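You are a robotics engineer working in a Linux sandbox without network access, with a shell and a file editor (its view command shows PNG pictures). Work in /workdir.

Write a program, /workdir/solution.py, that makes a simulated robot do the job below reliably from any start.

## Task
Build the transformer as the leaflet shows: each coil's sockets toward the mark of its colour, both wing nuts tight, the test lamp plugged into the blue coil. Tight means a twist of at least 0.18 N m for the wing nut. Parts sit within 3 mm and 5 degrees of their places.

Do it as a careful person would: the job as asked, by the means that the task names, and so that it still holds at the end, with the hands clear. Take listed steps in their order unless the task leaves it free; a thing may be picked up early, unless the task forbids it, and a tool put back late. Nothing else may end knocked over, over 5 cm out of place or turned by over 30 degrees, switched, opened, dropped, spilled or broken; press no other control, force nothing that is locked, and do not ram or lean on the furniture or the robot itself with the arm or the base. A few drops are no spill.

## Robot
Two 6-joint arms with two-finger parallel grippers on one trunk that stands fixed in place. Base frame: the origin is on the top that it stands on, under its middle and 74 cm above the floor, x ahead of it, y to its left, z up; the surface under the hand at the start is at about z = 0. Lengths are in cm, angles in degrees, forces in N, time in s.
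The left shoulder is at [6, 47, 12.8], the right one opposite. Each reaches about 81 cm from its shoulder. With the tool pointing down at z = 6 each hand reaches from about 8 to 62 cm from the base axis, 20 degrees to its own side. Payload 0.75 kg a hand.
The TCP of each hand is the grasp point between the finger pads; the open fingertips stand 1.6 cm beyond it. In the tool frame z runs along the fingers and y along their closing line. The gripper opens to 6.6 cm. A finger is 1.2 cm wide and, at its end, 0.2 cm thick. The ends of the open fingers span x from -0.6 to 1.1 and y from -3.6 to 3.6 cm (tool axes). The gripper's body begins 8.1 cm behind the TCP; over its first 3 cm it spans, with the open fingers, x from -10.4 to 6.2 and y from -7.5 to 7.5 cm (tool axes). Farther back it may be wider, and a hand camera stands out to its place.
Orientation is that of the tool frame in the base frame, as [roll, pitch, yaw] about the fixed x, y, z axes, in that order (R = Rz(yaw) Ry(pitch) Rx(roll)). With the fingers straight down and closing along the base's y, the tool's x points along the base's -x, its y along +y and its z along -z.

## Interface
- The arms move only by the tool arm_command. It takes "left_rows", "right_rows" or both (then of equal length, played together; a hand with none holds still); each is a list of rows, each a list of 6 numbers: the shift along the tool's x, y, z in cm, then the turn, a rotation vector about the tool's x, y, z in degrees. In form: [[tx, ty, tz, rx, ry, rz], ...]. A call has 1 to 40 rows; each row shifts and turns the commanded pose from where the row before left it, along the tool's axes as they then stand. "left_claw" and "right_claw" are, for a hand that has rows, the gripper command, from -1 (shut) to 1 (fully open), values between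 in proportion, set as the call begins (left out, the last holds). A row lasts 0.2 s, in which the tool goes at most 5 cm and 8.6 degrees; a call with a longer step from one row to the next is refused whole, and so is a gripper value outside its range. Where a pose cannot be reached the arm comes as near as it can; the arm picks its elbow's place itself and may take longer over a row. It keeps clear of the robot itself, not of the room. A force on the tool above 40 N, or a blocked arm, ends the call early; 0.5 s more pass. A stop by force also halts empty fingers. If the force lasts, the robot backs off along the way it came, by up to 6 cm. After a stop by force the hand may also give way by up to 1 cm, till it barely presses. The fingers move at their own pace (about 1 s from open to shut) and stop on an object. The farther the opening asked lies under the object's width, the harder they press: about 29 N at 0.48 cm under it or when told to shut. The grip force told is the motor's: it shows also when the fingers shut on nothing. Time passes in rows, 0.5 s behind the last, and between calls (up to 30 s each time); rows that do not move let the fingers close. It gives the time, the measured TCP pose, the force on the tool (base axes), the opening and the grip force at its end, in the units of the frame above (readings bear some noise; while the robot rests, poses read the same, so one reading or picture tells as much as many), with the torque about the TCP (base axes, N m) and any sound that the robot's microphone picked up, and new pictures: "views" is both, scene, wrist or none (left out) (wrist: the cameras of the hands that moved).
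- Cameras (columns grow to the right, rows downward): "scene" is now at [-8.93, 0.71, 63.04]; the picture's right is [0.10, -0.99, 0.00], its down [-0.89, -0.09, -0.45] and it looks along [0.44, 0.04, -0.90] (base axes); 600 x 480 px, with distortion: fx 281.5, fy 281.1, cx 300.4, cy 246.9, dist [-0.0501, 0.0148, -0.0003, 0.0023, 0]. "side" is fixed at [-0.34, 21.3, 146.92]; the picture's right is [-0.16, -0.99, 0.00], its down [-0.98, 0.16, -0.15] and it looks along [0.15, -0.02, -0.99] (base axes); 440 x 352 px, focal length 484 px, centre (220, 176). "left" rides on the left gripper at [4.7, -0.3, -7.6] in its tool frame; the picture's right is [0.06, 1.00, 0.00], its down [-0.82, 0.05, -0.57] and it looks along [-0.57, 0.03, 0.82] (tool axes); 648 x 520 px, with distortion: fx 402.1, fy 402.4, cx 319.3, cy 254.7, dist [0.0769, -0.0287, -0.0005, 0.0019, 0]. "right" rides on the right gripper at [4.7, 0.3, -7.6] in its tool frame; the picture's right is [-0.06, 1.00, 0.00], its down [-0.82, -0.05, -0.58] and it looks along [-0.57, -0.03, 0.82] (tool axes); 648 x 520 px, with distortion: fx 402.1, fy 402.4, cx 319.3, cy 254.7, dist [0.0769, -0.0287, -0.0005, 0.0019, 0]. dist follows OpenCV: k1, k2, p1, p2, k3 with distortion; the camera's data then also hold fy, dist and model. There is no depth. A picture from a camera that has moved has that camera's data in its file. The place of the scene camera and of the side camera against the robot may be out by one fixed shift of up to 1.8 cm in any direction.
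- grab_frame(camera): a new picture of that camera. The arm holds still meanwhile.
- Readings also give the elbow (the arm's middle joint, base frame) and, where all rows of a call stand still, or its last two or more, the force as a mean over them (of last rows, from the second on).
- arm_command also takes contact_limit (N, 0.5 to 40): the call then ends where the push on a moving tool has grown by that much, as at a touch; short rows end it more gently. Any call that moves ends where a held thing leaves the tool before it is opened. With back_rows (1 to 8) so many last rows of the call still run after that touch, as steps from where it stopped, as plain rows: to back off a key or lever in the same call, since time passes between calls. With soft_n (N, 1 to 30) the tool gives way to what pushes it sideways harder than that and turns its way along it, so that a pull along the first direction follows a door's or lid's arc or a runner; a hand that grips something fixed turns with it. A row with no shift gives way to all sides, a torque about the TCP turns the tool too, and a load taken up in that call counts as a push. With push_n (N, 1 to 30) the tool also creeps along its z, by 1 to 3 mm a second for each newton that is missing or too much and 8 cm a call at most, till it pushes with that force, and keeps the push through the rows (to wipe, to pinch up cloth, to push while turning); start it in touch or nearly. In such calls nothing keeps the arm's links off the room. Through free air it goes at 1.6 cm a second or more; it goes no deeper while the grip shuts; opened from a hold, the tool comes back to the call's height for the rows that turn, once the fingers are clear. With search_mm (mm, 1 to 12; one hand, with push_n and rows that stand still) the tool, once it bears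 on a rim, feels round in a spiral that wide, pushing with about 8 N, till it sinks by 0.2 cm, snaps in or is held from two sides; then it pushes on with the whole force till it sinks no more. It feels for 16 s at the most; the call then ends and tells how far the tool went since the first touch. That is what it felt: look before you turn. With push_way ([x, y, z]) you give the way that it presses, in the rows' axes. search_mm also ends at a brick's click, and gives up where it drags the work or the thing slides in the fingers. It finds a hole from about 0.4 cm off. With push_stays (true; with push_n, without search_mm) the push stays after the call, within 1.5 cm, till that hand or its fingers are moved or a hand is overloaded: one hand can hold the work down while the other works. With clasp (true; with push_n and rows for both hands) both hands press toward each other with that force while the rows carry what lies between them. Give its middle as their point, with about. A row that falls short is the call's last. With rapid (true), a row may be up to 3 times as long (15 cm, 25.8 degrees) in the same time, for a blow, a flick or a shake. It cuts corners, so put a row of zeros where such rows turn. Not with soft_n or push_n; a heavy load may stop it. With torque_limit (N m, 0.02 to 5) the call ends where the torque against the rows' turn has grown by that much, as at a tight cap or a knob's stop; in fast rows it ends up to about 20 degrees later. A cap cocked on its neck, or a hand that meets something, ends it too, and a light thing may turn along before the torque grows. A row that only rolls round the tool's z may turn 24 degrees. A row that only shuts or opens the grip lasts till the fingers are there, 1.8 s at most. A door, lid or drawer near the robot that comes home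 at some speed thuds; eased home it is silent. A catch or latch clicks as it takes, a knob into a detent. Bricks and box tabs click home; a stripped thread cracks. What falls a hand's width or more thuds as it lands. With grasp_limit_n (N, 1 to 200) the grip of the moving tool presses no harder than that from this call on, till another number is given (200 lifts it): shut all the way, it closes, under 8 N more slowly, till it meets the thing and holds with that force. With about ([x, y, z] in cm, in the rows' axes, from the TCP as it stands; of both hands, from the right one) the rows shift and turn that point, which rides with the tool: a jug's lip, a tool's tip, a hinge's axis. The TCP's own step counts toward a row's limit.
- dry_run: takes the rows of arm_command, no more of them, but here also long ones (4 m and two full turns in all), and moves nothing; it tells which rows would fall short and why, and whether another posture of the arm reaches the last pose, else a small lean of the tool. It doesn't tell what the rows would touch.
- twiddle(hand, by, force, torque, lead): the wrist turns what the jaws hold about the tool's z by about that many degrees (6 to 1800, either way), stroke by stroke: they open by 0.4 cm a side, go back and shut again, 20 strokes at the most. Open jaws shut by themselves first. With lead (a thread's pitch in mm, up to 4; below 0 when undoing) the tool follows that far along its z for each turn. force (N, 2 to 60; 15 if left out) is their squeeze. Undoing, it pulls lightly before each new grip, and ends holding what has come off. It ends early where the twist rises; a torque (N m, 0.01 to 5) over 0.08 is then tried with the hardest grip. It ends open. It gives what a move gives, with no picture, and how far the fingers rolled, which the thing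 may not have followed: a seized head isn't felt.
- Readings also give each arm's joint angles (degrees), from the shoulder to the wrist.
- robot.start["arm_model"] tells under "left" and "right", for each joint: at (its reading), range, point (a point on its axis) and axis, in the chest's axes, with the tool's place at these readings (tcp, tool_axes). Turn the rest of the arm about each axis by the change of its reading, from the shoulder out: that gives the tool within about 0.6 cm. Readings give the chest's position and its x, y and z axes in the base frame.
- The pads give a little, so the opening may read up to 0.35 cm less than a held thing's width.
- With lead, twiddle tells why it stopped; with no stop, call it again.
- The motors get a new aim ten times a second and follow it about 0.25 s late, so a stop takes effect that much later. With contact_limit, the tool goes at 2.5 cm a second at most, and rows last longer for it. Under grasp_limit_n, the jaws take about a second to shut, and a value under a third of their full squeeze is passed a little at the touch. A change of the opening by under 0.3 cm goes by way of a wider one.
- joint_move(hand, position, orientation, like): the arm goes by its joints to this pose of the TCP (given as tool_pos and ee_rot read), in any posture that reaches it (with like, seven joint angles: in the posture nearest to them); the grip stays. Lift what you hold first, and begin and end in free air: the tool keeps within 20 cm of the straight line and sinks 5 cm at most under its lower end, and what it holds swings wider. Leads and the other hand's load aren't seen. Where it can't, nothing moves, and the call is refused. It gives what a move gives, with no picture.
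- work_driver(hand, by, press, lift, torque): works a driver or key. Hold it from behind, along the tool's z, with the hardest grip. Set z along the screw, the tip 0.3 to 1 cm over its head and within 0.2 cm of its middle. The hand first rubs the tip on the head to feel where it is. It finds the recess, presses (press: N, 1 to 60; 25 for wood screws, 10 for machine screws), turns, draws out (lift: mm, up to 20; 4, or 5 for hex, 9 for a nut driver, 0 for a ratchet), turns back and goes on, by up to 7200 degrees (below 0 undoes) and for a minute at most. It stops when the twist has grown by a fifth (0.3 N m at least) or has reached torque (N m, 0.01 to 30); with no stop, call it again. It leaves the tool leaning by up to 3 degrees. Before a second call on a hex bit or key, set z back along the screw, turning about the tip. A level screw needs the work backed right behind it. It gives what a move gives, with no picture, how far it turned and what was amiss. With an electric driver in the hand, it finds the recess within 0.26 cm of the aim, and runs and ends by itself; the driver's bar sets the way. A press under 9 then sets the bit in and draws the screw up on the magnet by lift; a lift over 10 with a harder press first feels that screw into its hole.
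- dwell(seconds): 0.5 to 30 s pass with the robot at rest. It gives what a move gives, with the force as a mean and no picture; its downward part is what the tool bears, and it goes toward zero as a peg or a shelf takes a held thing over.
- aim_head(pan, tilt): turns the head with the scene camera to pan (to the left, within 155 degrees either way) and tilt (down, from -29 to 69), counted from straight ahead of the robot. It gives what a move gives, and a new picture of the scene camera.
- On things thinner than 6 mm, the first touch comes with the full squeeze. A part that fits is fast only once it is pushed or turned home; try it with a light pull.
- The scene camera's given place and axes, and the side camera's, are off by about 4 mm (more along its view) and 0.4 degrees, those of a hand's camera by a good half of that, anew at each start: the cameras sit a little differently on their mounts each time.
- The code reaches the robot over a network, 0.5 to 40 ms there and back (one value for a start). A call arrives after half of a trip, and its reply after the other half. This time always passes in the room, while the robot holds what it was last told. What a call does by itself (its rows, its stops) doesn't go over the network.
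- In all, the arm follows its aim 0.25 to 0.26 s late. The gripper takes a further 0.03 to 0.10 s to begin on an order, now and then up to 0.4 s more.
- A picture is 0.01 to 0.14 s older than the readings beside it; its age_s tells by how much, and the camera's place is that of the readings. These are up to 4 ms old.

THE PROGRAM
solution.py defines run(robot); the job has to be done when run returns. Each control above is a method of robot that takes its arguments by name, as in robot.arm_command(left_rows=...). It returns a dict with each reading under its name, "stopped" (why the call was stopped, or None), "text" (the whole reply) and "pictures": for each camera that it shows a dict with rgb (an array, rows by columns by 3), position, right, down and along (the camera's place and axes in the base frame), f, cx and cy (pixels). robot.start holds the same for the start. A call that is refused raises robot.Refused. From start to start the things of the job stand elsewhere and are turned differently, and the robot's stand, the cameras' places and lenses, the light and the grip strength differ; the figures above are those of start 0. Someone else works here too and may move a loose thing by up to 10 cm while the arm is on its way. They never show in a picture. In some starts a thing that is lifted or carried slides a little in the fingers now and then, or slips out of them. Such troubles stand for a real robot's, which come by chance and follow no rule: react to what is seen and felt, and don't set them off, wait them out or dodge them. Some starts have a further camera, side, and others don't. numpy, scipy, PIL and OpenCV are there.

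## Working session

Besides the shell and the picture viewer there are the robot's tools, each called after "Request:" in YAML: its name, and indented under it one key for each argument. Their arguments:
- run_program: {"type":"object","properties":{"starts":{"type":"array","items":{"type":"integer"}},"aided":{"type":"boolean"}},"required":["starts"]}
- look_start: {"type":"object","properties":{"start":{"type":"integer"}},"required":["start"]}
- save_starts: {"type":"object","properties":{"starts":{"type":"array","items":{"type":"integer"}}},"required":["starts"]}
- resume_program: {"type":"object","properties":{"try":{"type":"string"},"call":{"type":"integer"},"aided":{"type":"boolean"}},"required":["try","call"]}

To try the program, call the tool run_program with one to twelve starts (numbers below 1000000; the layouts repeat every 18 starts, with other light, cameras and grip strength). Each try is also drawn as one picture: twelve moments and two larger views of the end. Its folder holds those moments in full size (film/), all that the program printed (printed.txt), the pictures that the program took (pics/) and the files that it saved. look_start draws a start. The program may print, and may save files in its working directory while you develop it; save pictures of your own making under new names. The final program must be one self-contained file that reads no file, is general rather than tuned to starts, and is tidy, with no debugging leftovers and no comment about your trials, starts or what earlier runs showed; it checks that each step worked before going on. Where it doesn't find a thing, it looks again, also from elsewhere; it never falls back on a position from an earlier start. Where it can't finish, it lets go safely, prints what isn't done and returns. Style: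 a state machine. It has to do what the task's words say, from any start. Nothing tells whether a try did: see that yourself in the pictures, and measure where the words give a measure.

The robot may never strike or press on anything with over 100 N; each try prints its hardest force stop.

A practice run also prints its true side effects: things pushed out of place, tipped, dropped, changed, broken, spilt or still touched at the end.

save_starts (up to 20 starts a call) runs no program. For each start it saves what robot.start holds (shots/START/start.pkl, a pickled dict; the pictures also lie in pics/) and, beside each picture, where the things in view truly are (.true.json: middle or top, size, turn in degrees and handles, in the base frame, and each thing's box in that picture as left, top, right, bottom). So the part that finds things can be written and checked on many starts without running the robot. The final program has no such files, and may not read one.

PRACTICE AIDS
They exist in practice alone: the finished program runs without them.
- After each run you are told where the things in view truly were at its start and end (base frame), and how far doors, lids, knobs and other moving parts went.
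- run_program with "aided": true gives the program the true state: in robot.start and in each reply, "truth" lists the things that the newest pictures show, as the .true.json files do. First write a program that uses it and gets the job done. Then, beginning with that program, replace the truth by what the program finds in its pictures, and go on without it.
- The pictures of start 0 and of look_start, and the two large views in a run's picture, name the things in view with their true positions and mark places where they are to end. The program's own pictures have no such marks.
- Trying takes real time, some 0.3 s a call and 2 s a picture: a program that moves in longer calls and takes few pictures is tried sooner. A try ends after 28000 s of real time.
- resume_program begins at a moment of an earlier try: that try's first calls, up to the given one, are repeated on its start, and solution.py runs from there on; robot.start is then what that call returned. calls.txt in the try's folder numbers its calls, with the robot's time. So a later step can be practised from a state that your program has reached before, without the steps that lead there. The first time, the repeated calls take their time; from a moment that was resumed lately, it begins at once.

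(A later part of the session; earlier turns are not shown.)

```bash
cd /workdir && cat src/00_head.py src/10_shapes.py src/20_view.py
```

```text
"""Builds the demountable transformer: core, coils, yoke, clamp bar, wing nuts, test lamp.

Every part has an edge model. Each picture is fitted with these models and refines one common estimate
of the parts' poses, the cameras' mounts and the arms' errors. A state machine picks each part, checks
it in the hand, sets it in by small felt steps and checks its seat. Units: cm, degrees, N.
"""
import collections
import contextlib
import itertools

import cv2
import numpy as np
from scipy.spatial.transform import Rotation

# ------------------------------------------------------------------------------------------ geometry

X, Y, Z = np.eye(3)
DOWN = np.diag([-1.0, 1.0, -1.0])
CORNERS = np.array(list(itertools.product((0, 1), repeat=3)))


def rot(axis, degrees=1.0):
    return cv2.Rodrigues(np.radians(np.asarray(axis, float) * degrees))[0]


def rotvec(R):
    return Rotation.from_matrix(R).as_rotvec(degrees=True)


def pose(p=(0, 0, 0), R=np.eye(3)):
    T = np.eye(4)
    T[:3, :3], T[:3, 3] = R, p
    return T


def turned(yaw):
    return pose(R=rot(Z, yaw))


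def inv(T):
    return pose(-T[:3, :3].T @ T[:3, 3], T[:3, :3].T)


def apply(T, points):
    return np.asarray(points, float) @ T[:3, :3].T + T[:3, 3]


def norm(v):
    return np.linalg.norm(v, axis=-1)


def unit(v):
    return v / np.maximum(norm(v), 1e-9)[..., None]


def wrap(degrees, period=360):
    return (degrees + period / 2) % period - period / 2


def yaw_of(T):
    return np.degrees(np.arctan2(T[1, 0] - T[0, 1], T[0, 0] + T[1, 1]))


def tilt_of(T):
    return np.degrees(np.arccos(np.clip(T[2, 2], -1, 1)))


def nudged(T, step):
    """T shifted by step[:3] and turned about its own origin by step[3:], both in the outer axes."""
    return pose(T[:3, 3] + step[:3], rot(step[3:]) @ T[:3, :3])


def gap(A, B):
    """The step that takes pose B to pose A."""
    return np.r_[A[:3, 3] - B[:3, 3], rotvec(A[:3, :3] @ B[:3, :3].T)]


def shifted(T, shift):
    return pose(T[:3, 3] + shift, T[:3, :3])


def raised(T, height):
    return shifted(T, height * Z)


def lever(offset):
    """Maps a step of a rigid body about one point to the same step about a point that far off."""
    x, y, z = np.radians(offset)
    M = np.eye(6)
    M[:3, 3:] = [[0, z, -y], [-z, 0, x], [y, -x, 0]]
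    return M


def both(R):
    """Turns both halves of a step."""
    M = np.zeros((6, 6))
    M[:3, :3] = M[3:, 3:] = R[:3, :3]
    return M


def spread(shift, turn):
    """Standard deviations of a step, from one number or three for each half."""
    return np.r_[np.ones(3) * shift, np.ones(3) * turn]


# -------------------------------------------------------------------------------------------- models

CONVEX, CONCAVE, SMOOTH, FLANK = range(4)
RED, BLUE, DARK, BRIGHT = range(4)


class Shape:
    """A thing as short pieces of its edges, spots of its colour, and the boxes that it fills."""

    def __init__(self, spacing=0.45, symmetric=True):
        self.spacing, self.symmetric = spacing, symmetric
        self.pieces, self.spots, self.boxes = [], [], []

    def piece(self, point, along, face1, face2, bevel=0.0, weight=1.0, sign=0, kind=CONVEX):
        self.pieces.append(np.r_[point, along, face1, face2, bevel, weight, sign, kind])

    def line(self, a, b, face1, face2, bevel=0.0, weight=1.0, sign=0, kind=CONVEX):
        length = norm(b - a)
        count, margin = max(1, round(length / self.spacing)), min(0.3, (0.1 + bevel) / length)
        for t in margin + (1 - 2 * margin) * (np.arange(count) + 0.5) / count:
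            self.piece(a + t * (b - a), (b - a) / length, face1, face2, bevel, weight, sign, kind)

    def solid(self, lo, hi):
        self.boxes.append([np.minimum(lo, hi), np.maximum(lo, hi)])

    def prism(self, outline, axis, start, end, bevel=0.04, weight=1.0, foot=0.5):
        """A counterclockwise outline drawn out along an axis; foot weighs the edges that it stands on."""
        w, u, v = np.roll(np.eye(3), -axis, 0)
        corners = [a * u + b * v for a, b in outline]
        following = corners[1:] + corners[:1]
        sides = [unit(np.cross(q - p, w)) for p, q in zip(corners, following)]
        for i, (p, q) in enumerate(zip(corners, following)):
            for level, cap in ((start, -w), (end, w)):
                low = min(cap[2], sides[i][2]) < -0.5
                self.line(p + level * w, q + level * w, sides[i], cap, bevel, weight * (foot if low else 1))
            ridge = (p + start * w, p + end * w, sides[i - 1], sides[i])
            if np.cross(sides[i - 1], sides[i]) @ w > 0:
                self.line(*ridge, bevel, weight)
            else:
                self.line(*ridge, 0, 0.3 * weight, kind=CONCAVE)

    def block(self, lo, hi, bevel=0.04, weight=1.0, foot=0.5):
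        self.solid(lo, hi)
        (x0, y0, z0), (x1, y1, z1) = self.boxes[-1]
        self.prism([(x0, y0), (x1, y0), (x1, y1), (x0, y1)], 2, z0, z1, bevel, weight, foot)

    def patch(self, centre, u, v, weight=1.0, sign=0):
        """A flat rectangle with half sides u and v; sign is 1 if it is darker than its ground, -1 if lighter."""
        corners = np.array(centre) + [-u - v, u - v, u + v, v - u]
        face = unit(np.cross(u, v))
        for a, b in zip(corners, np.roll(corners, -1, 0)):
            self.line(a, b, face, face, 0, weight, sign)

    def ring(self, centre, radius, sign=0, weight=1.0, count=12, face=Z, rim=False):
        """A level circle: a drawn one or a hole, or the rim of a cylinder."""
        for angle in np.arange(count) * 2 * np.pi / count:
            out = np.array([np.cos(angle), np.sin(angle), 0])
            self.piece(centre + radius * out, np.cross(face, out), face, out if rim else face, 0, weight, sign)

    def rod(self, y, z0, z1, r0, r1=None, spacing=None):
        """The two flanks of an upright cylinder or cone."""
        r1 = r1 or r0
        count = max(1, round((z1 - z0) / (spacing or self.spacing)))
        for t, way in itertools.product((np.arange(count) + 0.5) / count, (1, -1)):
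            self.piece([0, y, z0 + t * (z1 - z0)], way * Z, way * (r1 - r0) / (z1 - z0) * X, Z,
                       r0 + t * (r1 - r0), kind=FLANK)
        r = 0.85 * min(r0, r1)
        self.solid([-r, y - r, z0], [r, y + r, z1])

    def bulb(self, profile, weight):
        """A round body on the z axis, from pairs of level and radius, that shows by its outline alone."""
        slopes = [(r1 - r0) / (z1 - z0) for (z0, r0), (z1, r1) in zip(profile, profile[1:])]
        for (z0, r0), (z1, r1), below, above in zip(profile, profile[1:], slopes, slopes[1:] + [-99]):
            self.rod(0, z0, z1, r0, r1)
            for out in (rot(Z, angle) @ X for angle in range(0, 360, 15)):
                self.piece(z1 * Z + r1 * out, np.cross(Z, out), unit(out - below * Z), unit(out - above * Z),
                           weight=weight, kind=SMOOTH)

    def paint(self, colour, xs, ys, z):
        self.spots += [[x, y, z, colour] for x in xs for y in ys]

    def done(self):
        self.pieces, self.spots = np.array(self.pieces), np.array(self.spots, float).reshape(-1, 4)
        self.boxes = np.array(self.boxes, float).reshape(-1, 2, 3)
        self.points = self.pieces[:, :3]
        self.lo, self.hi = self.boxes[:, 0].min(0), self.boxes[:, 1].max(0)
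        self.middle, self.radius = (self.lo + self.hi) / 2, norm(self.points[:, :2]).max()
        self.frame, self.weight = frame_points(self.boxes), self.edges(np.array([10, 10, 30]))[:, 6].sum()
        return self

    def edges(self, eye):
        """Rows of point, direction, weight and sign for the edge pieces that an eye can see."""
        point, along, face1, face2 = (self.pieces[:, i:i + 3] for i in (0, 3, 6, 9))
        bevel, weight, sign, kind = self.pieces[:, 12:].T
        view = unit(eye - point)
        less, more = np.sort([(face1 * view).sum(1), (face2 * view).sum(1)], 0)
        across, outward = unit(np.cross(along, view)), face1 + face2
        skyline, flank = less < 0.03, kind == FLANK
        bulge = np.where(skyline[:, None], across * np.sign((across * outward).sum(1))[:, None], unit(outward))
        lean = face1[:, :1] * along[:, 2:] * view[:, 2:] / np.maximum(norm(view[:, :2]), 1e-6)[:, None]
        radial = lean * unit(view * [1, 1, 0]) + np.sqrt(np.maximum(1 - lean ** 2, 0)) * across
        point = point + bevel[:, None] * np.where(flank[:, None], radial, bulge - outward)
        along = np.where(flank[:, None], unit(along + radial * face1[:, :1]), along)
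        crease = ~flank & ~skyline & ((face1 * face2).sum(1) < 0.9)
        weight = weight * np.where(crease, np.where(bevel > 0.12, 0.1, 0.5), 1)
        shown = np.choose(kind.astype(int), [more > 0.12, less > 0.1, skyline & (more > 0), np.abs(lean[:, 0]) < 1])
        shown &= (np.abs((along * view).sum(1)) < 0.97) & (weight > 0)
        rows = np.c_[point, along, weight, sign][shown]
        return rows[~hidden(self.boxes, eye, rows[:, :3])]


def hidden(boxes, eye, points, margin=-0.03):
    """Which points lie behind the boxes for an eye."""
    ray = (points - eye + 1e-9)[:, None]
    t0, t1 = (boxes[:, 0] - margin - eye) / ray, (boxes[:, 1] + margin - eye) / ray
    enter, leave = np.minimum(t0, t1).max(2), np.maximum(t0, t1).min(2)
    return ((enter < leave) & (leave > 0) & (enter < 1 - 0.1 / norm(ray))).any(1)


def distance(boxes, points):
    """How far the nearest of the points is from the boxes; below zero inside one."""
    outside = np.maximum(boxes[:, 0] - points[:, None], points[:, None] - boxes[:, 1])
    return (norm(np.maximum(outside, 0)) + np.minimum(outside.max(2), 0)).min(initial=99.0)


def frame_points(boxes, spacing=1.0):
    """Points along the boxes' edges."""
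    found = []
    for (lo, hi), axis in itertools.product(boxes, range(3)):
        ticks = [np.linspace(a, b, 2 + (i == axis) * int((b - a) / spacing)) for i, (a, b) in enumerate(zip(lo, hi))]
        found += itertools.product(*ticks)
    return np.unique(found, axis=0)


# The kit's measures. A part's origin is under its middle; built in, its x points away from the marks.
BOARD_TOP, PLATE_TOP = 1.0, 2.8
LIMB, POST, MARK = 3.7, 7.8, np.array([-6.65, 3.7, 0])
CORE_HEIGHT, BAR_LEVEL, BAR_THICKNESS, STUD_TOP = 6.6, 8.6, 0.8, 10.6
SOCKETS = np.array([-4.19, 0, 1.7])
LAMP_PINS, PITCH = 1.35, 0.1


def board_shape():
    s = Shape(1.2)
    s.block([-13, -30, -1], [13, 30, 0], 0.15, 0.3, 0.3)
    s.patch([0, 0, 0], 12.61 * X, 29.61 * Y, 0.7, 1)
    return s.done()


def stand_shape():
    s = Shape(0.7, symmetric=False)
    s.block([-7.5, -10, -1.5], [5, 10, 0], 0.3, 0.5, 0)
    s.spacing = 0.45
    for k in (1, -1):
        s.block([-2.18, k * 4.77, 0], [2.18, k * 6.38, 1.99], 0.08, 1, 0.3)
        s.block([k * 1.07, -4.85, 0], [k * 1.62, 4.85, 0.74], 0.05, 0.7, 0.3)
        s.rod(k * POST, 0.3, 8.56, 0.515)
        s.rod(k * POST, 8.56, STUD_TOP - 0.15, 0.29, spacing=0.3)
        s.ring([0, k * POST, 8.56], 0.515, weight=0.5, rim=True)
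        s.ring([0, k * POST, STUD_TOP + 0.02], 0.22, weight=0.5, count=8, rim=True)
        s.patch(MARK * [1, k, 1], 0.755 * X, 2.505 * Y, 2)
    return s.done()


def core_shape():
    s, h = Shape(), CORE_HEIGHT
    s.prism([(-4.7, 0), (4.7, 0), (4.7, h), (2.7, h), (2.7, 1.98), (-2.7, 1.98), (-2.7, h), (-4.7, h)], 0, -1, 1)
    s.solid([-1, -4.7, 0], [1, 4.7, 2])
    for k in (1, -1):
        s.solid([-1, k * LIMB - 1, 0], [1, k * LIMB + 1, h])
        s.rod(k * LIMB, h, h + 0.35, 0.245, spacing=0.15)
    return s.done()


def coil_shape(colour):
    s = Shape(symmetric=False)
    s.block([-2.6, -2.6, 3.9], [2.6, 2.6, 4.19], foot=0)
    s.block([-2.6, -2.6, 0], [2.6, 2.6, 0.3], weight=0.3, foot=1)
    s.solid([-2.4, -2.4, 0], [2.4, 2.4, 4.1])
    s.patch([0, 0, 4.19], 1.075 * X, 1.075 * Y, 1, 1)
    s.block([-5.29, -2.19, 0], [-2.4, 2.19, 1.7], 0.08)
    s.patch([-5.29, 0, 0.79], -1.81 * Y, 0.565 * Z, 1, -1)
    for k in (1, -1):
        s.ring(SOCKETS + k * 0.95 * Y, 0.2, 1)
        s.ring(SOCKETS + k * 0.95 * Y, 0.37, -1)
    s.paint(colour, (-1.8, 1.8), (-1.8, 0, 1.8), 4.2)
    s.paint(colour, (-4.8,), (-1.7, 0, 1.7), 1.7)
    return s.done()


def yoke_shape():
    s = Shape()
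    s.block([-1, -4.7, 0], [1, 4.7, 2])
    for k in (1, -1):
        s.ring([0, k * LIMB, 2], 0.295, 1, 1.5)
    return s.done()


def bar_shape():
    s = Shape(0.6)
    s.block([-1, -9, 0], [1, 9, BAR_THICKNESS])
    for k in (1, -1):
        s.ring([0, k * POST, BAR_THICKNESS], 0.355, 1, 1.5)
    s.paint(DARK, (0,), np.linspace(-8, 8, 9), BAR_THICKNESS)
    return s.done()


def nut_shape():
    s = Shape(0.3)
    s.rod(0, 0, 1.19, 0.81, 0.65)
    s.ring([0, 0, 0.03], 0.81, weight=0.4, count=16, face=-Z, rim=True)
    s.ring([0, 0, 1.19], 0.65, count=16, rim=True)
    s.ring([0, 0, 1.19], 0.335, weight=1.5)
    for k in (1, -1):
        s.block([-0.15, k * 0.6, 0.35], [0.15, k * 1.7, 2.02], 0.125, foot=1)
    s.paint(BRIGHT, (0,), (-1.4, -0.9, 0.9, 1.4), 2)
    return s.done()


def lamp_shape():
    s = Shape(0.35)
    s.block([-0.83, -1.79, 0], [0.83, 1.79, 1.9], 0.19, foot=1)
    s.rod(0, 1.9, 2.35, 0.505, spacing=0.2)
    s.ring([0, 0, 1.9], 0.505, count=20, face=-Z, rim=True)
    s.bulb([(2.35, 0.38), (2.83, 0.575), (3.24, 0.58), (3.6, 0.33)], 0.5)
    s.paint(BRIGHT, (-0.4, 0.4), (-1.3, -0.8, 0.8, 1.3), 1.9)
    return s.done()


def fixture_shape(*boxes):
    s = Shape()
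    for lo, hi in boxes:
        s.block(lo, hi)
    return s.done()


SHAPES = {"stand": stand_shape(), "board": board_shape(), "red coil": coil_shape(RED),
          "blue coil": coil_shape(BLUE), "clamp bar": bar_shape(), "core": core_shape(), "yoke": yoke_shape(),
          "lamp": lamp_shape(), "first nut": nut_shape(), "second nut": nut_shape(),
          "bar rests": fixture_shape(*(([-2, y - 0.4, -0.8], [2, y + 0.4, 0]) for y in (5, -5))),
          "lamp holder": fixture_shape(([-1.5, -2.5, -1.65], [1.5, 2.5, -0.05]))}
FIXTURES = {"clamp bar": "bar rests", "lamp": "lamp holder"}
SCENERY = {"board", *FIXTURES.values()}
NUTS = ("first nut", "second nut")
PARTS = [name for name in SHAPES if name not in SCENERY and name != "stand"]


def finger_outline(width, side):
    """A finger's outline as the hand's camera sees it, in the tool frame: down the back, up the front."""
    corners = np.array([[-3.03, 0.79, -6.45], [-0.138, 0, 1.617], [0.863, 0, 1.617], [0.863, 0.15, 1.617],
                        [1.775, 2.189, -3.0]])
    return (corners + width / 2 * Y) * [1, side, 1]


def finger_edges(width):
    """Edge rows (as Shape.edges gives them) of both fingers."""
    rows = []
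    for side in (1, -1):
        top, back, front, outer, base = finger_outline(width, side)
        for a, b, count in ((top, back, 18), (back, front, 6), (outer, (outer + base) / 2, 12)):
            for t in np.linspace(0.15, 0.88, count):
                rows.append(np.r_[a + t * (b - a), -side * unit(b - a), 1, 1])
    return np.array(rows)


def hand_boxes(width):
    """The room that a hand takes up, in the tool frame."""
    boxes = [[[-3.5, -7.5, -20], [3.5, 7.5, -8.1]], [[-10.4, -2.5, -14], [-3.5, 2.5, -8.1]],
             [[3.5, -1.5, -12], [6.2, 1.5, -7.3]]]
    for z0, z1, x0, x1, thick in ((0.8, 1.6, -0.45, 1.05, 0.5), (0, 0.8, -0.7, 1.2, 0.9), (-2, 0, -1.45, 1.6, 1.75),
                                  (-4.5, -2, -2.3, 2.1, 2.4), (-8.1, -4.5, -3.3, 3.0, 2.6)):
        boxes += [[[x0, width / 2, z0], [x1, width / 2 + thick, z1]],
                  [[x0, -width / 2 - thick, z0], [x1, -width / 2, z1]]]
    return np.array(boxes)


# ------------------------------------------------------------------------------------------ pictures

class View:
    """One picture with its camera's model. Points are in the camera's frame."""

    def __init__(self, camera, picture):
        self.camera, self.image = camera, np.asarray(picture["rgb"]).astype(np.float32)
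        u, _, v = np.linalg.svd(np.array([picture["right"], picture["down"], picture["along"]], float).T)
        self.told = pose(picture["position"], u @ v)
        self.focal = np.array([picture["f"], picture.get("fy", picture["f"])])
        self.centre = np.array([picture["cx"], picture["cy"]])
        self.dist = np.array(picture.get("dist", np.zeros(5)), float)
        self.size = np.array(self.image.shape[1::-1])
        self.covered = np.zeros(self.image.shape[:2], np.uint8)
        self.cache = {}

    def pixel(self, points):
        flat = np.clip(points[..., :2] / np.maximum(points[..., 2:], 0.3), -1.8, 1.8)
        (x, y), (k1, k2, p1, p2, k3) = np.moveaxis(flat, -1, 0), self.dist
        r = np.minimum(x * x + y * y, 2.0)
        gain = 1 + r * (k1 + r * (k2 + r * k3))
        bent = [x * gain + 2 * p1 * x * y + p2 * (r + 2 * x * x), y * gain + p1 * (r + 2 * y * y) + 2 * p2 * x * y]
        return np.stack(bent, -1) * self.focal + self.centre

    def project(self, T, rows):
        """Pixels and picture normals of a thing's edge rows, and the pixels' change with a step of its pose T."""
        points = apply(T, rows[:, :3])
        pixels = self.pixel(points)
        along = unit(self.pixel(points + 0.01 * rows[:, 3:6] @ T[:3, :3].T) - pixels)
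        depth = np.maximum(points[:, 2:], 0.3)
        slope = np.zeros((len(rows), 2, 3))
        slope[:, [0, 1], [0, 1]] = self.focal / depth
        slope[:, :, 2] = -self.focal * points[:, :2] / depth ** 2
        swing = np.radians(np.cross((points - T[:3, 3])[:, None], slope))
        return pixels, along[:, ::-1] * [-1, 1], np.concatenate([slope, swing], 2)

    def shows(self, points, fingers=False):
        """Which points fall into the picture and aren't behind the camera's own fingers."""
        pixels = self.pixel(points)
        inside = (points[:, 2] > 2) & (pixels > 4).all(1) & (pixels < self.size - 5).all(1)
        if not fingers:
            inside[inside] = self.at(self.covered, pixels[inside]) == 0
        return inside

    def at(self, layer, pixels, *which):
        column, row = np.moveaxis(np.clip(pixels + 0.5, 0, self.size - 1).astype(np.int32), -1, 0)
        return layer[(*which, row, column)]

    def cover_fingers(self, mount, width):
        self.covered[:] = 0
        for side in (1, -1):
            corners = apply(inv(mount), finger_outline(width, side))
            outline = self.pixel(np.concatenate([np.linspace(a, b, 8) for a, b in zip(corners, corners[1:])]))
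            far = outline[-1] + 8 * (outline[-1] - outline[-3])
            outline = np.r_[outline, [far, [far[0], 2000], [outline[0, 0], 2000]]]
            cv2.fillPoly(self.covered, [np.round(outline).astype(np.int32)], 1)
        self.covered = cv2.dilate(self.covered, np.ones((11, 11), np.uint8))
        self.cache = {}

    def nearest_edges(self, pixels, normals, signs, sigma):
        """For each pixel: offset of the likeliest edge along its normal, trust in it, and how well it fits."""
        reach = int(2.5 * np.max(sigma) + 3)
        offsets, taps = np.arange(-reach, reach + 1), np.linspace(-2.4, 2.4, 4)
        grid = (pixels[:, None, None] + offsets[:, None, None] * normals[:, None, None]
                + taps[:, None] * (normals[:, ::-1] * [1, -1])[:, None, None])
        colours = cv2.remap(self.image, grid.reshape(len(pixels), -1, 2).astype(np.float32), None,
                            cv2.INTER_LINEAR, borderMode=cv2.BORDER_REPLICATE)
        colours = colours.reshape(*grid.shape[:3], 3).mean(2)
        change = (colours[:, 2:] - colours[:, :-2]) / 2
        strength = np.sqrt((change ** 2).mean(2)) * (signs[:, None] * change.sum(2) >= 0)
        before, here, after = strength[:, :-2], strength[:, 1:-1], strength[:, 2:]
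        peak = (here > before) & (here >= after)
        place = offsets[2:-2] + peak * 0.5 * (before - after) / np.minimum(before - 2 * here + after, -1e-6)
        contrast = (here / (1.2 + 0.025 * colours[:, 2:-2].mean(2))) ** 2
        merit = peak * contrast / (1 + contrast) * np.sqrt(here / np.maximum(here.max(1, keepdims=True), 1e-6))
        merit *= np.exp(-0.5 * (place / np.reshape(sigma, (-1, 1))) ** 2)
        best = np.arange(len(pixels)), merit.argmax(1)
        return place[best], merit[best] / (merit.sum(1) + 0.1), merit[best]

    def layers(self, blur):
        """Pictures of edge strength in eight directions, then of the four colours, for coarse searches."""
        if blur not in self.cache:
            smooth = cv2.GaussianBlur(self.image, (0, 0), 0.7)
            grey = smooth.mean(2)
            dx, dy = (cv2.Sobel(smooth, -1, i, 1 - i) / 8 for i in (1, 0))
            xx, xy, yy = (dx * dx).mean(2), (dx * dy).mean(2), (dy * dy).mean(2)
            layers = []
            for angle in np.arange(8) * np.pi / 8:
                c, s = np.float32([np.cos(angle), np.sin(angle)])
                across = np.maximum(c * c * xx + 2 * c * s * xy + s * s * yy, 0)
                excess = np.maximum(np.sqrt(across) - 2 * np.sqrt(np.maximum(xx + yy - across, 0)), 0)
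                contrast = (excess / (1.5 + 0.03 * grey)) ** 2 * (self.covered == 0)
                layer = cv2.dilate(contrast / (1 + contrast), np.ones((2 * blur + 1,) * 2, np.uint8))
                layer = cv2.GaussianBlur(layer, (0, 0), blur)
                layers.append(layer - 0.6 * cv2.blur(layer, (12 * blur + 1,) * 2))
            red, green, blue = np.moveaxis(smooth, 2, 0)
            ground = np.percentile(grey[self.covered == 0], 90) + 1
            for measure in ((red - np.maximum(green, blue)) / (red + 20) / 0.45,
                            (blue - np.maximum(red, green)) / (blue + 20) / 0.3,
                            (0.45 - grey / ground) / 0.15, (grey / ground - 0.55) / 0.25):
                layers.append(np.clip(measure, 0, 1))
            layers = np.array(layers, np.float32)
            layers[:, self.covered > 0] = layers[:, [0, -1]] = layers[:, :, [0, -1]] = 0.05
            self.cache[blur] = layers
        return self.cache[blur]

    def support(self, pixels, normals, weights, blur):
        """How much edge there is under each of many placings of the same edge pieces."""
        direction = np.round(np.arctan2(normals[:, 1], normals[:, 0]) * 8 / np.pi).astype(int) % 8
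        return self.at(self.layers(blur), pixels, direction) @ weights / weights.sum()

    def colour(self, pixels, colours, blur):
        return self.at(self.layers(blur), pixels, 8 + np.asarray(colours, int)).mean(-1)
```

```bash
cd /workdir && cat src/30_belief.py
```

```text
# -------------------------------------------------------------------------------------------- belief

HANDS = ("left", "right")
OTHER = dict(zip(HANDS, HANDS[::-1]))
JOINT_ERRORS = np.array([1.0, 0.8, 1.0, 2.0, 2.0, 3.0])
ARM_RESIDUE = spread(0.06, 0.15)
READING_NOISE = spread(0.012, 0.02)
PICTURE_ERROR = spread(0.012, 0.08)
FRESH, FRESH_STAND = spread([0.4, 0.4, 0.02], [0.1, 0.1, 4]), spread([3, 3, 0.02], [0.1, 0.1, 4])
FOUND, CONVINCED, CERTAIN = 0.5, 0.15, 0.45
BLURS = (8, 5, 3, 2)
DRAWS = np.random.default_rng(0).normal(size=(30000, 7)).astype(np.float32)
DRAWS[0] = 0


def seen(name, fits):
    """Whether a picture's fits, each a share of edges found and their weight, show a thing."""
    return name in fits and fits[name][0] >= FOUND


def pooled(fits, names):
    """The mean fit of some things and their whole weight."""
    shares, weights = np.reshape([fits[name] for name in names if name in fits], (-1, 2)).T
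    return shares @ weights / max(weights.sum(), 1e-9), weights.sum()


class Belief:
    """One Gaussian estimate of the things' poses, the cameras' mounts and the errors of the arms' readings.

    Poses come with their change for a step of the whole estimate. A held thing is kept in its tool's frame.
    """

    def __init__(self, arms, mounts):
        self.arms, self.holder, self.known, self.ghosts = arms, {}, set(), []
        self.value, sigmas = {"scene": np.zeros(6)}, [spread(1.0, 0.5)]
        for hand in HANDS:
            self.value.update({(hand, "joints"): np.zeros(6), (hand, "residue"): np.zeros(6),
                               (hand, "mount"): mounts[hand]})
            sigmas += [JOINT_ERRORS, ARM_RESIDUE, spread(0.25, 0.25)]
        self.value.update({name: np.eye(4) for name in SHAPES})
        self.slot = {key: slice(6 * i, 6 * i + 6) for i, key in enumerate(self.value)}
        self.cov = np.diag(np.r_[np.concatenate(sigmas), np.zeros(6 * len(SHAPES))] ** 2)
        self.still = np.zeros(len(self.cov))

    def entry(self, key, step=None):
        change, value = np.zeros((6, len(self.cov))), self.value[key]
        change[:, self.slot[key]] = np.eye(6)
        if step is not None:
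            value = value + step[self.slot[key]] if value.ndim == 1 else nudged(value, step[self.slot[key]])
        return value, change

    def shift(self, step):
        self.value = {key: self.entry(key, step)[0] for key in self.value}

    @staticmethod
    def chain(outer, inner):
        (A, dA), (B, dB) = outer, inner
        return A @ B, lever(A[:3, :3] @ B[:3, 3]) @ dA + both(A) @ dB

    @staticmethod
    def between(frame, thing):
        (A, dA), (B, dB) = frame, thing
        return inv(A) @ B, both(A).T @ (dB - lever(B[:3, 3] - A[:3, 3]) @ dA)

    def tool(self, hand, step=None):
        arm = self.arms[hand]
        (joints, d_joints), (residue, d_residue) = (self.entry((hand, k), step) for k in ("joints", "residue"))
        return nudged(arm.reading, arm.jacobian @ joints + residue), arm.jacobian @ d_joints + d_residue

    def reading_error(self, hand, jacobian):
        return jacobian @ self.value[hand, "joints"] + self.value[hand, "residue"]

    def camera(self, view, step=None):
        if view.camera in HANDS:
            return self.chain(self.tool(view.camera, step), self.entry((view.camera, "mount"), step))
        error, change = self.entry("scene", step)
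        return nudged(view.told, error), change

    def thing(self, name, step=None):
        if name in HANDS:
            return self.tool(name, step)
        own = self.entry(name, step)
        return self.chain(self.tool(self.holder[name], step), own) if name in self.holder else own

    def __getitem__(self, name):
        return self.thing(name)[0]

    def relative(self, name, base):
        return inv(self[base]) @ self[name]

    def doubt(self, name, against):
        """Standard deviations of one thing's pose in another's frame."""
        change = self.between(self.thing(against), self.thing(name))[1]
        return np.sqrt(np.maximum(np.diag(change @ self.cov @ change.T), 0))

    def restate(self, key, value, change):
        """Makes an entry a function of the present estimate."""
        self.value[key] = value
        rows = change @ self.cov
        corner = rows @ change.T
        self.cov[self.slot[key]], self.cov[:, self.slot[key]] = rows, rows.T
        self.cov[self.slot[key], self.slot[key]] = corner

    def leeway(self, sigmas, axes):
        """The covariance of one step that several entries share, each by a matrix of its own."""
        ways = np.zeros((len(self.cov), 6))
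        for key, matrix in axes.items():
            ways[self.slot[key]] = matrix
        return ways * np.square(sigmas) @ ways.T

    def loosen(self, key, sigmas):
        self.cov = self.cov + self.leeway(sigmas, {key: np.eye(6)})

    def work(self):
        """The stand and the parts that rest on it."""
        parts = self.known.intersection(PARTS).difference(self.holder)
        return ["stand"] + [name for name in parts if distance(
            np.array([[SHAPES["stand"].lo, SHAPES["stand"].hi]]), self.relative(name, "stand")[None, :3, 3]) < 0]

    def sway(self, shift, turn):
        """The covariance of the work sliding on the board as one."""
        axes = {name: lever(self[name][:3, 3] - self["stand"][:3, 3]) for name in self.work()}
        return self.leeway(spread([shift, shift, 0], [0, 0, turn]), axes)

    def jostled(self, touched=None):
        """Allows for the work having been pushed, and for its parts having shifted within their play."""
        self.cov = self.cov + self.sway(0.04, 0.3)
        for name in self.work()[1:]:
            self.loosen(name, spread([0.025, 0.025, 0], [0, 0, 0.8]) * (2.5 if name == touched else 1))

    def mount(self, name, base, place, sigmas):
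        """Starts a lying thing's estimate afresh, at a place on another thing or, without one, in the base frame."""
        fixed = place, np.zeros((6, len(self.cov)))
        self.holder.pop(name, None)
        self.known.add(name)
        self.restate(name, *(self.chain(self.thing(base), fixed) if base else fixed))
        self.loosen(name, sigmas)

    def forget(self, name):
        self.holder.pop(name, None)
        self.known.discard(name)

    def attach(self, name, hand):
        self.restate(name, *self.between(self.tool(hand), self.thing(name)))
        self.holder[name] = hand

    def detach(self, name):
        self.restate(name, *self.thing(name))
        del self.holder[name]

    def tell(self, change, error, sigmas):
        """Takes in a measurement: change @ step should equal error."""
        rows = change @ self.cov
        gain = np.linalg.solve(rows @ change.T + np.diag(np.square(sigmas)), rows).T
        self.shift(gain @ error)
        self.cov -= gain @ rows

    def moved(self, hand, step):
        """What the joints' errors don't explain is forgotten as the hand moves on."""
        kept = np.exp(-norm(step[:3]) / 15 - norm(step[3:]) / 90)
        value, change = self.entry((hand, "residue"))
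        self.restate((hand, "residue"), kept * value, kept * change)
        self.loosen((hand, "residue"), ARM_RESIDUE * np.sqrt(1 - kept ** 2) + READING_NOISE * step.any())

    def blockers(self, view, step=None):
        """Boxes and poses in the camera's frame of all that may hide something."""
        into = inv(self.camera(view, step)[0])
        found = {name: (SHAPES[name].boxes, into @ self.thing(name, step)[0]) for name in self.known - {"board"}}
        for hand in set(HANDS) - {view.camera}:
            found[hand] = hand_boxes(self.arms[hand].width) + [[-0.2], [0.2]], into @ self.tool(hand, step)[0]
        return found

    def visible(self, view, names, step=None):
        """The edge rows that the picture should show of each of these things."""
        blockers, camera, found = self.blockers(view, step), self.camera(view, step), {}
        for name in names:
            T = self.between(camera, self.thing(name, step))[0]
            rows = finger_edges(self.arms[name].width) if name in HANDS else SHAPES[name].edges(inv(T)[:3, 3])
            rows = rows[view.shows(apply(T, rows[:, :3]), fingers=name in HANDS)]
            for other, (boxes, B) in blockers.items():
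                if other != name and name not in HANDS and len(rows):
                    rows = rows[~hidden(boxes, inv(B)[:3, 3], apply(inv(B) @ T, rows[:, :3]))]
            if len(rows) >= 8:
                found[name] = rows
        return found

    def refine(self, view, names, step, sigmas):
        """Fits the things' edges from a first step on. Gives the step, its information, and each thing's fit."""
        information, fits, size = np.zeros_like(self.cov), {}, len(self.cov)
        for turn, sigma in enumerate(sigmas):
            if turn in (0, len(sigmas) - 2):
                edges = self.visible(view, names, step)
            information, pull, camera, fits = np.zeros((size, size)), np.zeros(size), self.camera(view, step), {}
            for name, rows in edges.items():
                T, change = self.between(camera, self.thing(name, step))
                pixels, normals, slopes = view.project(T, rows)
                offset, trust, merit = view.nearest_edges(pixels, normals, rows[:, 7], sigma)
                A, weight = np.einsum("ni,nij->nj", normals, slopes), rows[:, 6] * trust / sigma ** 2
                H = A.T @ (A * weight[:, None])
                damping = np.linalg.inv(np.eye(6) + H * PICTURE_ERROR ** 2)
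                information += change.T @ damping @ H @ change
                pull += change.T @ damping @ A.T @ (weight * offset)
                fits[name] = (merit @ rows[:, 6] / rows[:, 6].sum(), rows[:, 6].sum())
            step = self.cov @ np.linalg.solve(np.eye(size) + information @ self.cov, pull + information @ step)
        return step, information, fits

    def first_steps(self, view, names, count):
        """Starts for a fit, from a search, coarse to fine, over the main ways in which the estimate may be wrong."""
        edges, camera, parts = self.visible(view, names), self.camera(view), []
        if not edges or not count:
            return [self.still] * bool(edges)
        for name, rows in edges.items():
            T, change = self.between(camera, self.thing(name))
            pixels, normals, slopes = view.project(T, rows)
            parts.append((pixels, normals, slopes @ change, rows[:, 6]))
        total = sum(map(len, edges.values()))
        some = np.linspace(0, total - 1, min(total, 160)).astype(int)
        pixels, normals, slopes, weights = (np.concatenate(part)[some] for part in zip(*parts))
        values, vectors = np.linalg.eigh(self.cov)
        root = vectors * np.sqrt(np.maximum(values, 0))
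        across = np.einsum("ni,nij->nj", normals, slopes) @ root * np.sqrt(weights / weights.sum())[:, None]
        _, sizes, ways = np.linalg.svd(across, full_matrices=False)
        if sizes[0] < 1.2:
            return [self.still]
        sizes, basis = sizes[:7] + 1e-6, root @ ways[:7].T
        moves = np.float32(slopes @ basis).reshape(-1, 7).T
        cells = {blur: np.maximum(3 * sizes / blur, 1).prod() for blur in BLURS}
        blurs = [blur for blur, finer in zip(BLURS, BLURS[1:]) if cells[finer] > len(DRAWS) / 4] + [BLURS[-1]]
        trials = 1.2 * DRAWS[:int(50 + 6 * cells[blurs[0]])]
        for blur in blurs:
            placings = np.float32(pixels) + (trials @ moves).reshape(len(trials), -1, 2)
            score, best = view.support(placings, normals, weights, blur) - 0.004 * norm(trials) ** 2, []
            for _ in range(count if blur == blurs[-1] else 30):
                best.append(trials[score.argmax()])
                score[norm((trials - best[-1]) * sizes) < 2 * blur] = -9
            trials = np.float32(np.array(best)[:, None] + DRAWS[:500] * np.minimum(0.7 * blur / sizes, 0.8))
            trials = trials.reshape(-1, 7)
        return [self.still] + [basis @ trial for trial in best]

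    def surprise(self, step):
        """The square of a step's length in standard deviations."""
        return step @ np.linalg.solve(self.cov + 1e-6 * np.eye(len(step)), step)

    def attempt(self, view, names, count):
        """The best fit of a group of things, as refine gives it."""
        def merit(result):
            step, _, fits = result
            return sum((fit - 0.3) * weight for fit, weight in fits.values()) - 0.3 * self.surprise(step)

        results = [self.refine(view, names, step, (4, 3, 2, 1.5, 1.2, 1, 1))
                   for step in self.first_steps(view, names, count)]
        return max(results, key=merit, default=(self.still, None, {}))

    def absorb(self, view, names, count, leeways=(), rate=None, enough=0.0):
        """Takes in what the picture shows of those things of a group that fit. Gives each one's fit.

        Unless rate finds the fits good enough, ever wider leeways are tried, each at a penalty, and the best is kept.
        """
        cov, tried = self.cov, []
        for penalty, leeway in ((0, 0), *leeways):
            self.cov = cov + leeway
            result = self.attempt(view, names, max(count, 6 * bool(penalty)))
            fit, surprise = rate(result[2]) if rate else 0, self.surprise(result[0])
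            tried.append((fit - penalty - 0.003 * surprise, self.cov, result))
            if fit > enough and surprise < 12:
                break
        _, self.cov, (step, information, fits) = max(tried, key=lambda item: item[0])
        DEBUG("widened", view.camera, names[:1], np.array([t[0] for t in tried])) if max(t[0] for t in tried) > tried[0][0] else 0
        good = [name for name in fits if seen(name, fits)]
        if good:
            if len(good) < len(fits):
                step, information, better = self.refine(view, good, step, (2, 1.5, 1, 1))
                fits.update(better)
            self.shift(step)
            cov = self.cov @ np.linalg.inv(np.eye(len(step)) + information @ self.cov)
            self.cov = (cov + cov.T) / 2
        return fits

    def observe(self, view, unsure=()):
        """Fits a picture: first the things that lie where they did, then each unsure one by itself."""
        def rate(fits):
            fit, weight = pooled(fits, work)
            return (fit * weight + 10 * FOUND) / (weight + 10)

        unsure, work = [name for name in unsure if name in self.known], self.work()
        own = {(view.camera, "residue") if view.camera in HANDS else view.camera: np.eye(6)}
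        leeways = [(penalty, self.sway(shift, turn) + self.leeway(spread(shift, turn), own))
                   for penalty, shift, turn in ((0.05, 0.15, 0.5), (0.1, 0.6, 1.5))]
        lying = [name for name in SHAPES if name in self.known - {*SCENERY, *unsure, *self.holder}]
        fits = self.absorb(view, lying, 3, leeways, rate, 0.65)
        for name in unsure:
            fits.update(self.absorb(view, [name], 5))
        return fits

    def follow(self, view, name, shift, turn):
        """Fits a held thing. If it fits badly, it may have slid or swung between the fingers. Gives its fit."""
        self.loosen(name, spread([shift, 0.25 * shift, shift], [0.4 * turn, turn, 0.4 * turn]))
        pivot = {name: lever(self.value[name][:3, 3] - Z)}
        leeways = [(penalty, self.leeway(spread([slide, 0, slide], [0, swing, 0]), pivot))
                   for penalty, slide, swing in ((0.04, 0.3, 4), (0.07, 0.8, 6), (0.08, 0.5, 15))]
        return self.absorb(view, [name], 8, leeways, lambda fits: pooled(fits, [name])[0], 0.9)

    def search(self, view, name, rest, area):
        """Likely poses, best first, of a thing that lies like rest, turned any way, within an area (lo, hi)."""
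        shape, into, level = SHAPES[name], inv(self.camera(view)[0]), rest[2, 3]
        small = shape.radius < 2.5
        blur, cell, count = 1 if view.camera == "scene" else 3 - small, max(6.0, shape.radius / 2), 12 if small else 5
        layers, saved = view.layers(blur), view.layers(blur).copy()
        for other, (boxes, T) in self.blockers(view).items():
            for box in boxes + [[-0.15], [0.15]] if other not in (name, "stand", *SCENERY) else ():
                corners = apply(T, box[CORNERS, range(3)])
                if corners[:, 2].min() > 1:
                    blank = np.zeros_like(view.covered)
                    cv2.fillConvexPoly(blank, cv2.convexHull(np.int32(view.pixel(corners))), 1)
                    layers[:, blank > 0] = 0.05
        spots, found = np.c_[shape.spots[:, :3], np.tile(X, (len(shape.spots), 1))], []
        for x, y in itertools.product(*(np.arange(lo + cell / 2, hi + cell / 2, cell) for lo, hi in zip(*area))):
            grain = 1.6 * blur * norm(apply(into, [x, y, level])) / view.focal[0]
            ticks = np.arange(-cell / 2, cell / 2, grain)
            moves = np.stack(np.meshgrid(ticks, ticks, 0), -1).reshape(-1, 3)
            if not view.shows(apply(into, [x, y, level] + moves)).any():
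                continue
            period = 180 if shape.symmetric and tilt_of(rest) < 1 else 360
            for yaw in np.linspace(0, period, int(np.radians(period) * shape.radius / grain / 1.8) + 2)[:-1]:
                W = pose([x, y, 0], rot(Z, yaw)) @ rest
                rows = shape.edges(inv(into @ W)[:3, 3])
                rows = rows[::len(rows) // 90 + 1]
                pixels, normals, slopes = view.project(into @ W, np.r_[rows[:, :6], spots])
                pixels = pixels + np.tensordot(moves @ into[:3, :3].T, slopes[..., :3], (1, 2))
                score = view.support(pixels[:, :len(rows)], normals[:len(rows)], rows[:, 6], blur)
                if len(spots):
                    score *= 0.3 + 0.7 * view.colour(pixels[:, len(rows):], shape.spots[:, 3], blur)
                found.append((score.max(), grain, shifted(W, moves[score.argmax()])))
        layers[:] = saved
        best, probes = [], shape.points[::9]
        for _, grain, T in sorted(found, key=lambda item: -item[0]):
            if all(norm(apply(T, probes) - apply(B, probes)).mean() > 3 * grain for B in best):
                best.append(T)
            if len(best) == count:
                break
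        return best

    def colour_agrees(self, view, name):
        spots = SHAPES[name].spots[SHAPES[name].spots[:, 3] <= BLUE]
        points = apply(inv(self.camera(view)[0]) @ self[name], spots[:, :3])
        shown = view.shows(points)
        return not shown.any() or view.colour(view.pixel(points[shown]), spots[shown, 3], 2) > 0.3

    def evidence(self, views, name, guess):
        """How strongly pictures of one moment speak for a guess (as mount takes it). Takes them in if they do."""
        self.mount(name, *guess)
        total = 0.0
        for view in views:
            fit, weight = self.absorb(view, [name], 0).get(name, (0, 0))
            if view is views[0] and (fit < FOUND or not self.colour_agrees(view, name)):
                return 0.0
            total += (fit - FOUND) * weight / SHAPES[name].weight
        return total

    def note_ghost(self, name):
        """Notes that a thing's place didn't stand a closer look, which counts against finding it there again."""
        self.ghosts.append((SHAPES[name].weight, self[name][:3, 3]))

    def discover(self, views, name, guesses=(), rests=()):
        """Looks for a thing afresh: at some guesses, then at rests, each with its area. Tells if it is found."""
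        self.forget(name)
        value, cov, rated = dict(self.value), self.cov.copy(), [(0, None, None)]

        def rate(guess, first, credit=0.0):
            order = sorted(views, key=lambda other: other is not first)
            credit += self.evidence(order, name, guess)
            ghosts = sum(kind == SHAPES[name].weight and norm(self[name][:3, 3] - p) < 1 for kind, p in self.ghosts)
            rated.append((credit - 0.12 * ghosts, order, guess))
            DEBUG("cand", name, first.camera, "%.2f" % rated[-1][0], self[name]) if rated[-1][0] > max(0.12, max(r[0] for r in rated[:-1]) + .02) and len(views) > 1 else 0
            self.value, self.cov = dict(value), cov.copy()

        for guess in guesses:
            where = self[guess[0]] @ guess[1]
            rate(guess, min(views, key=lambda view: norm(gap(self.camera(view)[0], where)[:3])), 0.1)
        for (rest, area), view in itertools.product(rests, views):
            if all(evidence < CERTAIN for evidence, _, _ in rated):
                for T in self.search(view, name, rest, area):
                    rate((None, T, FRESH_STAND) if name == "stand" else ("stand", inv(self["stand"]) @ T, FRESH), view)
        evidence, order, guess = max(rated, key=lambda item: item[0])
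        if evidence < CONVINCED:
            self.forget(name)
            return False
        return self.evidence(order, name, guess) > 0
```

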